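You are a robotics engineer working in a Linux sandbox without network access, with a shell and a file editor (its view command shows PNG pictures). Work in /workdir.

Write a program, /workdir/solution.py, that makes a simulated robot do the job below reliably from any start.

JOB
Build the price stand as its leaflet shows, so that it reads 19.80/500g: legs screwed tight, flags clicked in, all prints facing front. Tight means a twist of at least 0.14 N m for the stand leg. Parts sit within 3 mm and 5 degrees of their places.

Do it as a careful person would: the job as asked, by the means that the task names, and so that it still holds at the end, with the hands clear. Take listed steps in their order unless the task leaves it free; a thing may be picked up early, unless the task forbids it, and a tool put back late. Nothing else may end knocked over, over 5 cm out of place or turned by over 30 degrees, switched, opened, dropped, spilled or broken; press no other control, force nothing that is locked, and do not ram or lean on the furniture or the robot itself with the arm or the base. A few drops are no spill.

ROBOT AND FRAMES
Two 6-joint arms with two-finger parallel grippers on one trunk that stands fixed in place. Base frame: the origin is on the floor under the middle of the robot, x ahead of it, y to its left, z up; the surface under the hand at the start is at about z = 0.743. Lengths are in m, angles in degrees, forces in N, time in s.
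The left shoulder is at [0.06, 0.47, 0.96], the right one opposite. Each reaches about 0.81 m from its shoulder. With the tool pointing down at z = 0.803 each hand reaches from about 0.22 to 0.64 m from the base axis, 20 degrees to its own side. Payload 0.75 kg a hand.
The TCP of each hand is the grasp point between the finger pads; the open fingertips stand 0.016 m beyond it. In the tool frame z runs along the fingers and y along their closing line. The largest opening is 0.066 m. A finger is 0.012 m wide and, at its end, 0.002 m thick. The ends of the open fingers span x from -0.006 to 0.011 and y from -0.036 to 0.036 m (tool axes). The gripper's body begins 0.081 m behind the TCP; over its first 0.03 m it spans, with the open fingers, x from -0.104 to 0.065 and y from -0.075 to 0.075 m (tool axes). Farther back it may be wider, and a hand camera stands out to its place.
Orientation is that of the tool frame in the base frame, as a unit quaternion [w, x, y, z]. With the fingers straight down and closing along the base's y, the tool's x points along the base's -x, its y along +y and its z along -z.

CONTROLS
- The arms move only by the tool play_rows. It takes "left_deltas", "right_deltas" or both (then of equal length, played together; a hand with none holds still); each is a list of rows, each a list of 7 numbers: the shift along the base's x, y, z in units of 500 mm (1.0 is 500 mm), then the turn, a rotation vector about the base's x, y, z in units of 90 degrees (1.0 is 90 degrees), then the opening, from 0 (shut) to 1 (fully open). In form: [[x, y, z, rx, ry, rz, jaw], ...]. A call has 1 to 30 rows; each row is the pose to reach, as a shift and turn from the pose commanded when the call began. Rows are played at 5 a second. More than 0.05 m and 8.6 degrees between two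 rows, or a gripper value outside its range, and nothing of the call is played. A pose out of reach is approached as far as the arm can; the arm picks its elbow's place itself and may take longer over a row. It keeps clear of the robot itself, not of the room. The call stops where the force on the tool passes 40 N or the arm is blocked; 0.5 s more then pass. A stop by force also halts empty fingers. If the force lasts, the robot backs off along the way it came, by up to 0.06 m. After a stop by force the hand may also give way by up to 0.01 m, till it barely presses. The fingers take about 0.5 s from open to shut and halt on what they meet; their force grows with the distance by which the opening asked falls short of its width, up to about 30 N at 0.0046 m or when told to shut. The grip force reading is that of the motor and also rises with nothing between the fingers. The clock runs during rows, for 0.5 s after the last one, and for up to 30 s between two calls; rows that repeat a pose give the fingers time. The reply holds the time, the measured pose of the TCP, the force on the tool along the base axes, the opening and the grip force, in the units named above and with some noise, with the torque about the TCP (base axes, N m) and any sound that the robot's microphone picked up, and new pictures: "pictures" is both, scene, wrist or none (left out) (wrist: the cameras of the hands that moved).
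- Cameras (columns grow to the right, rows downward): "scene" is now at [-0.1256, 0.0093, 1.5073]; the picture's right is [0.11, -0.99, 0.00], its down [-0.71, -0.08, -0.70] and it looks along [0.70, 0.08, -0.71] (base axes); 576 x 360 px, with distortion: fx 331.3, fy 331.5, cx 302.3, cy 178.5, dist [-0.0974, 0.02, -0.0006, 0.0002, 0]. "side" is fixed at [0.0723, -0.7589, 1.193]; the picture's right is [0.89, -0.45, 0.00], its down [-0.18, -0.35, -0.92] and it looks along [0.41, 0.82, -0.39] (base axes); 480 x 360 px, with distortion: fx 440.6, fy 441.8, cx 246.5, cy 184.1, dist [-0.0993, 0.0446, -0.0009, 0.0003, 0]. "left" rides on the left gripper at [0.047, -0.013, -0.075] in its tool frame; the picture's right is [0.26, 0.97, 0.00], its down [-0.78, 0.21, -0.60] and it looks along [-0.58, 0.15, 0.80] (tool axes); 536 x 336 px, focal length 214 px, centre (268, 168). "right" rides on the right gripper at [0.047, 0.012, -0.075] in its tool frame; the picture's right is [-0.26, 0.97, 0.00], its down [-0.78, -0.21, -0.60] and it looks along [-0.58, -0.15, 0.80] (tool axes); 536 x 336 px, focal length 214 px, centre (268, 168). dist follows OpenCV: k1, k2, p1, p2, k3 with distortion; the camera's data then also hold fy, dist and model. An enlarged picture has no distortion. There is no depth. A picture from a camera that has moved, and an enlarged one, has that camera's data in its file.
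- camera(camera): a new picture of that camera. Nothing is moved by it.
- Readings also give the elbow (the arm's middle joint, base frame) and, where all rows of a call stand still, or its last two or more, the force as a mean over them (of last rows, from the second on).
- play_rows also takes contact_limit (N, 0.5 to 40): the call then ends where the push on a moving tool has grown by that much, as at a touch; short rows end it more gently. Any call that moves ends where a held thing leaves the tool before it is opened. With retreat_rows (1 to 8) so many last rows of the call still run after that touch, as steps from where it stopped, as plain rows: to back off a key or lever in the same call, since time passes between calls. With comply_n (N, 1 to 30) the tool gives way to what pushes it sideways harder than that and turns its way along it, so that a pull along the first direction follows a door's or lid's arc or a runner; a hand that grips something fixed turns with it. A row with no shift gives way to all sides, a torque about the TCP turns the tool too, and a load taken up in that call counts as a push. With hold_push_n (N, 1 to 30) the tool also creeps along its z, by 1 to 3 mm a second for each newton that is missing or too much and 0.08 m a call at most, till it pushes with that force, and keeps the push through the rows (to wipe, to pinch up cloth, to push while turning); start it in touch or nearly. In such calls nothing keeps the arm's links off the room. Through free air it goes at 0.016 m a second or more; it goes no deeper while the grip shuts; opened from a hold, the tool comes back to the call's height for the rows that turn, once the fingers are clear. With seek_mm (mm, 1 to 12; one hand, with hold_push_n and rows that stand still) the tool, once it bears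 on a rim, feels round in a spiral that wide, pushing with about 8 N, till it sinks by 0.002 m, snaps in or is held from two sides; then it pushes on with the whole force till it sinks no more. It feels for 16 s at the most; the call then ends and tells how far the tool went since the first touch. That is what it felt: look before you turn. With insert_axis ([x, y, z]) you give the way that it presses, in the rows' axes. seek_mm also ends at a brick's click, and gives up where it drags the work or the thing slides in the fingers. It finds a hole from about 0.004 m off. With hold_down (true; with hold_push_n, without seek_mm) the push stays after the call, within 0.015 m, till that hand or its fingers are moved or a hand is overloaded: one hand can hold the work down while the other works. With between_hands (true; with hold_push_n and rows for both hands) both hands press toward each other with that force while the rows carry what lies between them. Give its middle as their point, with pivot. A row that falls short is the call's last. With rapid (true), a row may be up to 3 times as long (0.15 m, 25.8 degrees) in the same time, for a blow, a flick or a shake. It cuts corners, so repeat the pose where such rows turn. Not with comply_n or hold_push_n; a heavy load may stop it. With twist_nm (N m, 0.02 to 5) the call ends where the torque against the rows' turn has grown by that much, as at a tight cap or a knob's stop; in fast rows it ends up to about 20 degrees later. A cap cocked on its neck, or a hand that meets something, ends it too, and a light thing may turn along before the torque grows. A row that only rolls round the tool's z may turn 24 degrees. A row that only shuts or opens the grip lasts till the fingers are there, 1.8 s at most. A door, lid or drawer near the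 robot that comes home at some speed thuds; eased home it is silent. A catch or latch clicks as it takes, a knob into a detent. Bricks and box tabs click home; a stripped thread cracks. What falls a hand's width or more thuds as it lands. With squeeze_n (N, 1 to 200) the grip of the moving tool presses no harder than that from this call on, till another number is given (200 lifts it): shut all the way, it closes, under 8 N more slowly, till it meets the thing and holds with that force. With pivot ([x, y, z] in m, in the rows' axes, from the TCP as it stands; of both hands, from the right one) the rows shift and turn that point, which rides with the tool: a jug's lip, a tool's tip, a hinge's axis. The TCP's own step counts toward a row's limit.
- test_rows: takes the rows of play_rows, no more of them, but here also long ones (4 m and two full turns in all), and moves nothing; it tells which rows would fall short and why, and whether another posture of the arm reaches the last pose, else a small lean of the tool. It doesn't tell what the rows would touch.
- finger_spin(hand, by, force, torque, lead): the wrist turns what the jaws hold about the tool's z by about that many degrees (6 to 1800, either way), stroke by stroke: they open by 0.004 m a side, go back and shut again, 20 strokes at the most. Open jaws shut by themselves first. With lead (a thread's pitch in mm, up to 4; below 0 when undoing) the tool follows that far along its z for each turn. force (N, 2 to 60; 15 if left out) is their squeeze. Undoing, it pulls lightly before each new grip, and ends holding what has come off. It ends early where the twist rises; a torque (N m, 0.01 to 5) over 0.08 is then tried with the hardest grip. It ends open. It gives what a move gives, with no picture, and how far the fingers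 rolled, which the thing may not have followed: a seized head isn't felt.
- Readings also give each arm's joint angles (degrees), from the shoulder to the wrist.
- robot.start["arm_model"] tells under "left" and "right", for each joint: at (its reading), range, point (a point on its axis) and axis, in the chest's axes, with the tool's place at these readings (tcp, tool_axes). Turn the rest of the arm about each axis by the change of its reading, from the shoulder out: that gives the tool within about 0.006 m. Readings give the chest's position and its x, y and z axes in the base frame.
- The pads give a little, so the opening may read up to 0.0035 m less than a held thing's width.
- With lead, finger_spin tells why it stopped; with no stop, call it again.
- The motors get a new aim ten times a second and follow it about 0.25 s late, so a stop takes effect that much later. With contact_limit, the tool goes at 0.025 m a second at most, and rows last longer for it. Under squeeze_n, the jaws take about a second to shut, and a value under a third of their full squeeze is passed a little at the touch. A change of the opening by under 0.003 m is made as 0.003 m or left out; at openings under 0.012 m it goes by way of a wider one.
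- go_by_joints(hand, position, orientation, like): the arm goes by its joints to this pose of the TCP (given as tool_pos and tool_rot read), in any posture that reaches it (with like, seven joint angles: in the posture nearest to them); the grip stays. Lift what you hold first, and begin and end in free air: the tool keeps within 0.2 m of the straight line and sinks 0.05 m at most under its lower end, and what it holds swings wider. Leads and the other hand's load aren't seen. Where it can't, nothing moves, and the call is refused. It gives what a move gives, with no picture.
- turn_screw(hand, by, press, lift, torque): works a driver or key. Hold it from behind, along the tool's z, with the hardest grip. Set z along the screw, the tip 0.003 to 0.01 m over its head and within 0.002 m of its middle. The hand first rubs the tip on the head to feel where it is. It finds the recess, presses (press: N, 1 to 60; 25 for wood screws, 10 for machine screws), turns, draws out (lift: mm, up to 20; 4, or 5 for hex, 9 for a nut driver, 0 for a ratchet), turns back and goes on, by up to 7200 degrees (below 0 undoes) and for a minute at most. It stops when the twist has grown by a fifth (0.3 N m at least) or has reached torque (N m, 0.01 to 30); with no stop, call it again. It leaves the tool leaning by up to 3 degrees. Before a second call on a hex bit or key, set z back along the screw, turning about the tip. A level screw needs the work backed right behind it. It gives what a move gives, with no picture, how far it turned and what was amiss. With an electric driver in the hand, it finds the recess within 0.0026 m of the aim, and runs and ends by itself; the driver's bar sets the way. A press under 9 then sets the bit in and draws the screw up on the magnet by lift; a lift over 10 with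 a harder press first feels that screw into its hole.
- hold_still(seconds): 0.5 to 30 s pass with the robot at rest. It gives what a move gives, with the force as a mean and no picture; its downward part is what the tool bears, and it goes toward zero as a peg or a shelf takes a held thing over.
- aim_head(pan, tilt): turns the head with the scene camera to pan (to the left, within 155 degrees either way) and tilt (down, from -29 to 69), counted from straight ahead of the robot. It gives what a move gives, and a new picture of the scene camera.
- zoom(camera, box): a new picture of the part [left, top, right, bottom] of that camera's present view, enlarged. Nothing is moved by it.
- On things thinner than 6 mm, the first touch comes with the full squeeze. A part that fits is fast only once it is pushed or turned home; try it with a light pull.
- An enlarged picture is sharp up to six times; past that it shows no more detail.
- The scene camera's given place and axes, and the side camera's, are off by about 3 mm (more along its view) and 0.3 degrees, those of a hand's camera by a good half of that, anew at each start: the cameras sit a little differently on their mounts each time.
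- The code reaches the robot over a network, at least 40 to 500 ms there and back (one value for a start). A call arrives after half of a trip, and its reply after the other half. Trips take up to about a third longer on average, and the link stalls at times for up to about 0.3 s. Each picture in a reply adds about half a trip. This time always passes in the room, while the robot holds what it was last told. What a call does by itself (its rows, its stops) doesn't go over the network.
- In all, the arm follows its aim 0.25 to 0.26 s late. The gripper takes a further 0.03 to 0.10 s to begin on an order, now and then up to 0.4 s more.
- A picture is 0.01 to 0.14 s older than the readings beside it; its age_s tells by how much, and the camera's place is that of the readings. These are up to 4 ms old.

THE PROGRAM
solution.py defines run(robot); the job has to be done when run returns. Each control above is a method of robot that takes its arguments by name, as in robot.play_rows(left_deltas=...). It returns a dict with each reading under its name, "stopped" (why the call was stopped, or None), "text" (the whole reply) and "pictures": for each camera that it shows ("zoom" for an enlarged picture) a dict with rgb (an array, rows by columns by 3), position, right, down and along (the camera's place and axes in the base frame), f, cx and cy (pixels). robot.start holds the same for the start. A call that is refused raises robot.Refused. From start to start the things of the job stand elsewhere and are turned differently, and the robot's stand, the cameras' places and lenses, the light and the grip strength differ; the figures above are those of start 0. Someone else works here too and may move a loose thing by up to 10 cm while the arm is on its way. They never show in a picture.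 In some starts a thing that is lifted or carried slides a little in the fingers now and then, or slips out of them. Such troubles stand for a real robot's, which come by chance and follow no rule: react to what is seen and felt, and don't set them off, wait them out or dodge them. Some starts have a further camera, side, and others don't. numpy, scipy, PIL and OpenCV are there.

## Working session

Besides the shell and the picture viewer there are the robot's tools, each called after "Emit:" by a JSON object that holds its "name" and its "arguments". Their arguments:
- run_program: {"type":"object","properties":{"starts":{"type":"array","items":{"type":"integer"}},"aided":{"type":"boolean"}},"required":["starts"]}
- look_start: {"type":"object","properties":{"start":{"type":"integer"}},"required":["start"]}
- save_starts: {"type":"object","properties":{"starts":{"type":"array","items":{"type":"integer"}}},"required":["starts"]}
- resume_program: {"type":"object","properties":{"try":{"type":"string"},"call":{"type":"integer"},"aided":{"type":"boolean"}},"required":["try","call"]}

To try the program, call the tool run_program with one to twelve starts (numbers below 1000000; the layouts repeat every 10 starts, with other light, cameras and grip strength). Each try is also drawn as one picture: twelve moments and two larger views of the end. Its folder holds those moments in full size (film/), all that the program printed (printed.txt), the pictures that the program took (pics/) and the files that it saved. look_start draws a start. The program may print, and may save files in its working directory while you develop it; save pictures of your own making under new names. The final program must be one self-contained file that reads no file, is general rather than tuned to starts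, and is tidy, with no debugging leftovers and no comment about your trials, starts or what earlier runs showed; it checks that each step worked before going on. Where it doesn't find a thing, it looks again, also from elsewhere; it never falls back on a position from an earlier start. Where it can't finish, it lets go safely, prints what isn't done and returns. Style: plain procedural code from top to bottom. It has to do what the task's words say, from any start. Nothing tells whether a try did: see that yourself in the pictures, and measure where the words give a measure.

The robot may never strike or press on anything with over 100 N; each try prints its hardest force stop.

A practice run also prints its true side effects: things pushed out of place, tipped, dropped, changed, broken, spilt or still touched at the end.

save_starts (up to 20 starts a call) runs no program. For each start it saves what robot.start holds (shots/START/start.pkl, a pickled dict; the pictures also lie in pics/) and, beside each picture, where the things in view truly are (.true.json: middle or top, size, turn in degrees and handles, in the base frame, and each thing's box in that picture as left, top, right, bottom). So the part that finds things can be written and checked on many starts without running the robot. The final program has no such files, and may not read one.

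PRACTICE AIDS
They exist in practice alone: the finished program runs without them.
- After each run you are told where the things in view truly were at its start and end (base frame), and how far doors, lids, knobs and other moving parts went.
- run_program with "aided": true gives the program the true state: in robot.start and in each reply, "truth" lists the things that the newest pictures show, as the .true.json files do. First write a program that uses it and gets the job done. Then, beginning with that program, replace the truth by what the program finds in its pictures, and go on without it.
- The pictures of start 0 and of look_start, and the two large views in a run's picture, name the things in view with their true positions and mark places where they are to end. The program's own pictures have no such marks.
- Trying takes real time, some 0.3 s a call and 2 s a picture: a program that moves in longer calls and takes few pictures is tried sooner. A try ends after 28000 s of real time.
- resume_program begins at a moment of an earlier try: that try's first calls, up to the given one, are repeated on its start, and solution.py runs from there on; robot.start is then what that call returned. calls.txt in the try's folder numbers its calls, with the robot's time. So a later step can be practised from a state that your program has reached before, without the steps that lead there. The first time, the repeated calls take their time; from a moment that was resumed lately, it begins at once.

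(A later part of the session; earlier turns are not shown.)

```bash
cd /workdir && wc -l src/*.py && ls runs | tail -20
```

```text
   361 src/p1.py
   596 src/p2.py
   270 src/p3.py
   195 src/p4.py
   420 src/p5.py
   466 src/p6.py
   222 src/p7.py
  2530 total
021_start7
022_start0
023_start0
023_start3
023_start7
024_start110
024_start111
024_start113
024_start114
024_start115
024_start116
024_start118
025_start120
025_start121
025_start122
025_start123
025_start124
025_start127
025_start128
025_start129
```

```bash
cd /workdir && cat src/p1.py
```

```text
"""Builds the price stand of the leaflet so that it reads 19.80/500g.

Lengths are in mm. Poses are 4 x 4 matrices in the frame of the work board: its origin is the
middle of the board's top, x points away from the robot, y to the left and z up.
"""
import cv2
import numpy as np
from scipy.optimize import linear_sum_assignment
from scipy.spatial.transform import Rotation

DEG = np.pi / 180
EX, EY, EZ = np.eye(3)
HANDS = ("left", "right")
OTHER = {"left": "right", "right": "left"}
SIDE = {"left": 1, "right": -1}
rng = np.random.default_rng(0)


# ---------------------------------------------------------------------------- poses

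def unit(v):
    return v / np.maximum(np.linalg.norm(v, axis=-1, keepdims=True), 1e-12)


def rot(v):
    v = np.array(v, float)
    return Rotation.from_rotvec(v.reshape(-1, 3)).as_matrix().reshape(v.shape[:-1] + (3, 3))


def rotvec(R):
    return Rotation.from_matrix(R.reshape(-1, 3, 3)).as_rotvec().reshape(R.shape[:-2] + (3,))


def pose(p=(0, 0, 0), R=np.eye(3)):
    p = np.asarray(p, float)
    T = np.zeros(np.broadcast_shapes(p.shape[:-1], R.shape[:-2]) + (4, 4))
    T[..., :3, :3], T[..., :3, 3], T[..., 3, 3] = R, p, 1
    return T


def turn(axis, angle):
    return pose(R=rot(np.multiply.outer(angle, axis)))


def up(height):
    return pose(np.multiply.outer(height, EZ))


def inv(T):
    R = np.swapaxes(T[..., :3, :3], -1, -2)
    return pose(-(R @ T[..., :3, 3:])[..., 0], R)


def apply(T, points):
    points = np.asarray(points, float)
    shift = T[..., :3, 3] if points.ndim == 1 else T[..., None, :3, 3]
    return points @ np.swapaxes(T[..., :3, :3], -1, -2) + shift


def twist(d, centre=np.zeros(3)):
    """The motion that turns by d[3:] about the centre and shifts by d[:3]."""
    d = np.asarray(d, float)
    return pose(centre + d[..., :3], rot(d[..., 3:])) @ pose(-centre)


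def between(A, B, centre):
    """The shift of the centre and the turn that take pose A to pose B."""
    M = B @ inv(A)
    return np.concatenate([apply(M, centre) - centre, rotvec(M[..., :3, :3])], -1)


def adjoint(T):
    R = T[:3, :3]
    return np.block([[R, np.cross(T[:3, 3], R.T).T], [np.zeros((3, 3)), R]])


def angle(R):
    return np.arccos(np.clip((np.trace(R[..., :3, :3], axis1=-2, axis2=-1) - 1) / 2, -1, 1))


# ---------------------------------------------------------------------------- shapes
# An edge sample is a row of point, tangent and the normals of the two faces that meet there.
# A box is (x0, x1, y0, y1, z0, z1). A lathe is (x, y, [(radius, z), ...]) from the bottom up.

def line(a, b, n1, n2):
    a, b = np.array(a, float), np.array(b, float)
    length = np.linalg.norm(b - a)
    count = max(1, round(length - 1.5))
    part = (0.75 + (np.arange(count) + 0.5) / count * (length - 1.5)) / length
    return np.c_[a + part[:, None] * (b - a), np.tile(np.r_[unit(b - a), n1, n2], (count, 1))]


def arc(centre, radius, start, end, n1, n2):
    """Each normal is given by its outward and its upward part."""
    count = max(2, int(radius * (end - start)))
    a = start + (np.arange(count) + 0.5) / count * (end - start)
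    out = np.c_[np.cos(a), np.sin(a), 0 * a]
    return np.c_[centre + radius * out, np.cross(EZ, out),
                 n1[0] * out + n1[1] * EZ, n2[0] * out + n2[1] * EZ]


def rim(x0, x1, y0, y1, z, radius=0, face=1, hole=False):
    r, top = radius, face * EZ
    edges = [line((x, y0 + r, z), (x, y1 - r, z), top, top if hole else s * EX)
             for x, s in ((x0, -1), (x1, 1))]
    edges += [line((x0 + r, y, z), (x1 - r, y, z), top, top if hole else s * EY)
              for y, s in ((y0, -1), (y1, 1))]
    corners = ((x1 - r, y1 - r), (x0 + r, y1 - r), (x0 + r, y0 + r), (x1 - r, y0 + r))
    if radius > 2:
        edges += [arc(c + (z,), r, k * np.pi / 2, (k + 1) * np.pi / 2, (0, face), (1, 0))
                  for k, c in enumerate(corners)]
    return np.vstack(edges)


def block(x0, x1, y0, y1, z0, z1, radius=0):
    edges = [rim(x0, x1, y0, y1, z1, radius), rim(x0, x1, y0, y1, z0, radius, -1)]
    if radius == 0:
        edges += [line((x, y, z0), (x, y, z1), s * EX, t * EY)
                  for x, s in ((x0, -1), (x1, 1)) for y, t in ((y0, -1), (y1, 1))]
    return np.vstack(edges)


def plate(outline, half):
    """The edges of both faces of an upright plate with this outline in y and z."""
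    edges = []
    for a, b in zip(outline, np.roll(outline, -1, 0)):
        out = unit(np.array([0, b[1] - a[1], a[0] - b[0]]))
        edges += [line((s * half, *a), (s * half, *b), s * EX, out) for s in (-1, 1)]
    return np.vstack(edges)


def make_shape(edges, boxes, lathes=(), colour=None):
    """Boxes hold the whole part, for collisions; cores lie inside it and hide its own edges."""
    edges, boxes = list(edges), [np.array(b, float) for b in boxes]
    cores = [b + np.tile([0.8, -0.8], 3) for b in boxes]
    for x, y, profile in lathes:
        profile = np.array(profile, float)
        steps = np.diff(np.r_[[(0, profile[0, 1])], profile, [(0, profile[-1, 1])]], axis=0)
        normals = unit(steps[:, ::-1] * (1, -1))
        for (r, z), n1, n2 in zip(profile, normals, normals[1:]):
            bend = n1[0] * n2[1] - n1[1] * n2[0]
            if bend < 0:
                n1 = n2 = (1, 0)
            if abs(bend) > 0.3:
                edges.append(arc((x, y, z), r, 0, 2 * np.pi, n1, n2))
        for (r0, z0), (r1, z1) in zip(profile, profile[1:]):
            if z1 > z0:
                r, c = max(r0, r1), 0.7 * min(r0, r1)
                boxes.append(np.array([x - r, x + r, y - r, y + r, z0, z1]))
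                cores.append(np.array([x - c, x + c, y - c, y + c, z0, z1 - 0.5]))
    boxes = np.array(boxes)
    low, high = boxes[:, ::2].min(0), boxes[:, 1::2].max(0)
    corners = np.array([(x, y, z) for x in (low[0], high[0]) for y in (low[1], high[1])
                        for z in (low[2], high[2])])
    return dict(edges=np.vstack(edges), boxes=boxes, cores=np.array(cores), lathes=lathes,
                colour=colour, corners=corners, centre=(low + high) / 2,
                radius=float(np.linalg.norm(high - low) / 2))


def limbs(lathes, eye):
    """The outlines of turned parts as they are seen from the eye."""
    edges = [np.zeros((0, 12))]
    for x, y, profile in lathes:
        bearing, distance = np.arctan2(eye[1] - y, eye[0] - x), np.hypot(eye[0] - x, eye[1] - y)
        for (r0, z0), (r1, z1) in zip(profile, profile[1:]):
            if r0 == r1 and distance > 2 * r0:
                for a in bearing + np.array([-1, 1]) * np.arccos(r0 / distance):
                    out = np.array([np.cos(a), np.sin(a), 0])
                    foot = (x, y, 0) + r0 * out
                    edges.append(line(foot + z0 * EZ, foot + z1 * EZ, unit(eye - foot), out))
    return np.vstack(edges)


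MAT_TOP, TABLE_TOP = -8.0, -11.0
FOOT_TOP, STUD_TOP, STUD_Y = 12.0, 24.0, 80.0
LEG_SHOULDER, LEG_TOP = 50.0, 63.0
RAIL_TOP, POCKET_DEPTH, SLOT_DEPTH, PIN_LENGTH = 34.0, 14.2, 14.2, 12.0
POCKET_X, SLOT_X, HOLE_Y = -9.0, 11.0, 136.0
POCKETS = {"yuan": (102, 30), "one": (68, 30), "nine": (34, 30), "point": (7, 16),
           "eight": (-20, 30), "zero": (-54, 30), "weight": (-95, 44)}
RACK_SLOTS = [(x, y) for x in range(-116, 117, 58) for y in (-225, 225)]


def board_shape():
    fixtures = [((-135, 136, y - 29, y + 29, 0, 11.8), 2) for y in (-225.4, 225.4)]
    fixtures += [((-140, -110, y - 15, y + 15, 0, 16), 4) for y in (-60, 60)]
    fixtures += [((129.5, 150.5, -105, 105, 0, 17.8), 3)]
    edges = [rim(-160, 160, -260, 260, 0, 12), rim(-170, 230, -290, 290, MAT_TOP, 16)]
    edges += [block(*box, radius) for box, radius in fixtures]
    edges += [rim(x - 6, x + 6, y - 16, y + 16, 11.8, hole=True) for x, y in RACK_SLOTS]
    slabs = [(-160, 160, -260, 260, -40, 0), (-170, 230, -290, 290, -40, MAT_TOP)]
    return make_shape(edges, slabs + [box for box, _ in fixtures])


def foot_shape():
    stud = [(4, FOOT_TOP), (4, STUD_TOP - 1), (3, STUD_TOP)]
    return make_shape([block(-42.5, 42.5, -110, 110, 0, 11.4, 15)],
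                      [(-42.5, 42.5, -100, 100, 0, FOOT_TOP), (-33, 33, -110, 110, 0, FOOT_TOP)],
                      [(0, y, stud) for y in (-STUD_Y, STUD_Y)], "dark")


def leg_shape():
    profile = [(14, 0), (14, 16), (9, 20), (9, LEG_SHOULDER), (5, LEG_SHOULDER),
               (5, LEG_TOP - 2), (3.5, LEG_TOP)]
    return make_shape([], [], [(0, 0, profile)], "steel")


def rail_shape():
    box = (-19, 19, -150, 150, 0, RAIL_TOP)
    edges = [block(*box, 2), rim(SLOT_X - 3.1, SLOT_X + 3.1, -95.7, 95.7, RAIL_TOP, hole=True)]
    edges += [rim(POCKET_X - 5.7, POCKET_X + 5.7, y - w / 2 - 0.4, y + w / 2 + 0.4, RAIL_TOP,
                  hole=True) for y, w in POCKETS.values()]
    edges += [arc((0, y, RAIL_TOP), 4.76, 0, 2 * np.pi, (0, 1), (0, 1)) for y in (-HOLE_Y, HOLE_Y)]
    return make_shape(edges, [box], colour="dark")


def tile_shape(width):
    box = (-5, 5, -width / 2, width / 2, -28, 28)
    return make_shape([block(*box)], [box], colour="yellow")


def card_shape():
    """The card with both sides of the thin gold line that runs round its print."""
    box, edges = (-2.5, 2.5, -95, 95, 0, 125), []
    for d in (-0.6, 0.6):
        edges += [line((-2.5, -90, z + d), (-2.5, 90, z + d), -EX, -EX) for z in (63, 122)]
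        edges += [line((-2.5, y + d, 65), (-2.5, y + d, 120), -EX, -EX) for y in (-92, 92)]
    return make_shape([block(*box)] + edges, [box], colour="red")


def flag_shape(radii, colour):
    a = np.arange(len(radii)) * 2 * np.pi / len(radii)
    outline = np.c_[np.cos(a), np.sin(a)] * np.array(radii)[:, None] + (0, 112)
    r = max(radii)
    head = [(-2.5, 2.5, -r * w, r * w, 112 - r * h, 112 + r * h)
            for w, h in ((1, 0.45), (0.8, 0.8), (0.45, 1))]
    stem = [(3.5, -PIN_LENGTH), (4.5, 1.5 - PIN_LENGTH), (4.5, 0), (7, 0), (7, 42), (3, 46),
            (3, 112 - r)]
    shape = make_shape([plate(outline, 2.5)], head, [(0, 0, stem)], colour)
    shape["cores"][:3] = (-1.7, 1.7, -15, 15, 97, 127)
    return shape


SHAPES = {
    "board": board_shape(), "foot": foot_shape(), "leg": leg_shape(), "rail": rail_shape(),
    "star": flag_shape([31, 23] * 12, "orange"), "round": flag_shape([28] * 40, "green"),
    "card": card_shape(), **{f"tile{width}": tile_shape(width) for width in (16, 30, 44)},
}
# The rest of the workplace: table, leaflets, the tray side, and the bin with its walls and sign.
SURROUNDINGS = np.array([(-215, 600, -900, 900, -80, TABLE_TOP), (420, 600, -900, 900, -40, 900),
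                         (255, 600, -275, 900, -40, 330), (250, 600, -900, -510, -40, 330),
                         (-150, 600, 345, 900, -40, 60), (-165, 55, 320, 900, -40, 9),
                         (-150, 160, -900, -322, -40, 7), (-135, 5, -900, -345, -40, 86),
                         (59, 69, -900, -331, -40, 48), (100, 108, -900, -329, -40, 100),
                         (137, 149, -900, -376, -40, 166), (-200, 600, -900, -590, -40, 90)], float)
# The robot's own deck with the margin that the arms keep from it, in the base frame.
DECK = np.array([(-300, 184, -630, 630, 600, 845)], float)


# ---------------------------------------------------------------------------- the arms

CHAIN = (((0, 0, 0), EZ), ((0, 0, 0), EY), ((59.55, 0, 300), EY), ((0, 0, 300), EZ),
         ((0, 0, 0), EY), ((0, 0, 0), EZ))
HAND_LENGTH, FULL_OPENING = 199.7, 66.0
FINGERTIP = np.array([2.25, 0, 16])
JOINT_RANGE = np.radians([(-170, 170), (-100, 66), (14, 170), (-150, 150), (10, 121), (-170, 170)])


def shoulder(hand):
    return np.array([60, 470 * SIDE[hand], 960.0])


def joint_signs(hand):
    return np.array([-SIDE[hand], 1, 1, -SIDE[hand], 1, -SIDE[hand]])


def links(hand, q):
    """The frames of the six links and of the tool, in the robot's base frame."""
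    q = q * joint_signs(hand)
    frames = [pose(shoulder(hand))]
    for j, (shift, axis) in enumerate(CHAIN):
        frames.append(frames[-1] @ pose(shift, rot(np.multiply.outer(q[..., j], axis))))
    return frames[1:] + [frames[-1] @ up(HAND_LENGTH)]


def jacobian(hand, frames):
    axes = np.array([T[:3, :3] @ axis for T, (_, axis) in zip(frames, CHAIN)])
    axes *= joint_signs(hand)[:, None]
    return np.c_[np.cross([T[:3, 3] for T in frames[:6]], axes), axes].T


def joints_for(hand, T):
    """The joint angles for tool poses in the base frame; nan where the wrist is out of reach."""
    wrist = T[..., :3, 3] - HAND_LENGTH * T[..., :3, 2] - shoulder(hand)
    out, height = np.hypot(wrist[..., 0], wrist[..., 1]), wrist[..., 2]
    upper, crank = np.hypot(59.55, 300), np.arctan2(59.55, 300)
    cosine = (out ** 2 + height ** 2 - upper ** 2 - 300 ** 2) / (600 * upper)
    bend = np.arccos(np.clip(cosine, -1, 1))
    waist = np.arctan2(wrist[..., 1], wrist[..., 0])
    lift = np.arctan2(out, height) - np.arctan2(300 * np.sin(bend), upper + 300 * np.cos(bend))
    M = inv(turn(EZ, waist) @ turn(EY, lift + bend)) @ T
    q = np.stack([waist, lift - crank, bend + crank, np.arctan2(M[..., 1, 2], M[..., 0, 2]),
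                  np.arccos(np.clip(M[..., 2, 2], -1, 1)),
                  np.arctan2(M[..., 2, 1], -M[..., 2, 0])], -1)
    return np.where(np.abs(cosine)[..., None] < 1, q * joint_signs(hand), np.nan)


def joint_room(q):
    """How far the joints stay inside their working range; negative if they do not."""
    room = np.minimum(q - JOINT_RANGE[:, 0], JOINT_RANGE[:, 1] - q).min(-1)
    return np.nan_to_num(room, nan=-1)


def joint_torques(hand, frames, forces):
    """The torques (N m) from forces, each given as the last joint before it, point and force."""
    J = jacobian(hand, frames)
    return sum((np.arange(6) <= last) * (np.r_[force, np.cross(point, force)] @ J)
               for last, point, force in forces) / 1000


def weight_torques(hand, frames):
    top, elbow, wrist = (T[:3, 3] for T in frames[1:4])
    return joint_torques(hand, frames, [(1, (top + elbow) / 2, -7.84 * EZ),
                                        (2, (elbow + wrist) / 2, -7.35 * EZ),
                                        (5, apply(frames[5], (-8, 0, 85)), -7.35 * EZ)])


def finger_balls():
    """Balls (x, y, z, radius) that fill one finger; y counts outward from its grip."""
    levels = (16.3, 0, -31, -47, -75)
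    spans = ((-2.5, -8.3, -19.2, -28, -20), (7, 10.7, 17, 26, 20),
             (0.5, 2, 5.3, 6.3, 7.5), (3, 11, 24, 27, 27))
    balls = []
    for z in (14.9, 11.7, 7.5, 2.5, -4, -11, -19, -28, -38, -50, -64):
        x0, x1, y0, y1 = (np.interp(-z, np.negative(levels), span) for span in spans)
        r = (y1 - y0) / 2
        for x in np.linspace(x0 + r, x1 - r, int((x1 - x0) / (2.2 * r)) + 1):
            balls.append((x, y0 + r, z, r))
    return np.array(balls)


FINGER_BALLS = finger_balls()
PALM_BALLS = np.array([(x, y, -85.5, 15) for x in (-8, 5) for y in np.linspace(-63, 63, 8)]
                      + [(x, y, z, 15) for x, z in ((-97, -111), (-78, -119)) for y in (-11, 11)]
                      + [(-28, 0, -92, 16), (-15, 0, -115, 32), (-53, 0, -125, 20),
                         (0, 0, -150, 37), (0, 0, -195, 42)], float)


def hand_balls(hand, opening):
    finger = FINGER_BALLS + (0, opening / 2, 0, 0)
    camera = [(52, -12 * SIDE[hand], -81, 19), (30, -6 * SIDE[hand], -86, 12)]
    return np.vstack([finger, finger * (1, -1, 1, 1), PALM_BALLS, camera])


def arm_balls(frames, balls):
    """The middles and radii of the balls on the tool and of those along the arm."""
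    top, elbow, wrist = (T[..., None, :3, 3] for T in frames[1:4])
    along = np.linspace(0, 1, 7)[:-1, None]
    middles = [apply(frames[6], balls[:, :3]), elbow + along * (wrist - elbow),
               top + along * (elbow - top)]
    return np.concatenate(middles, -2), np.r_[balls[:, 3], [48] * 6, [55] * 6]
```

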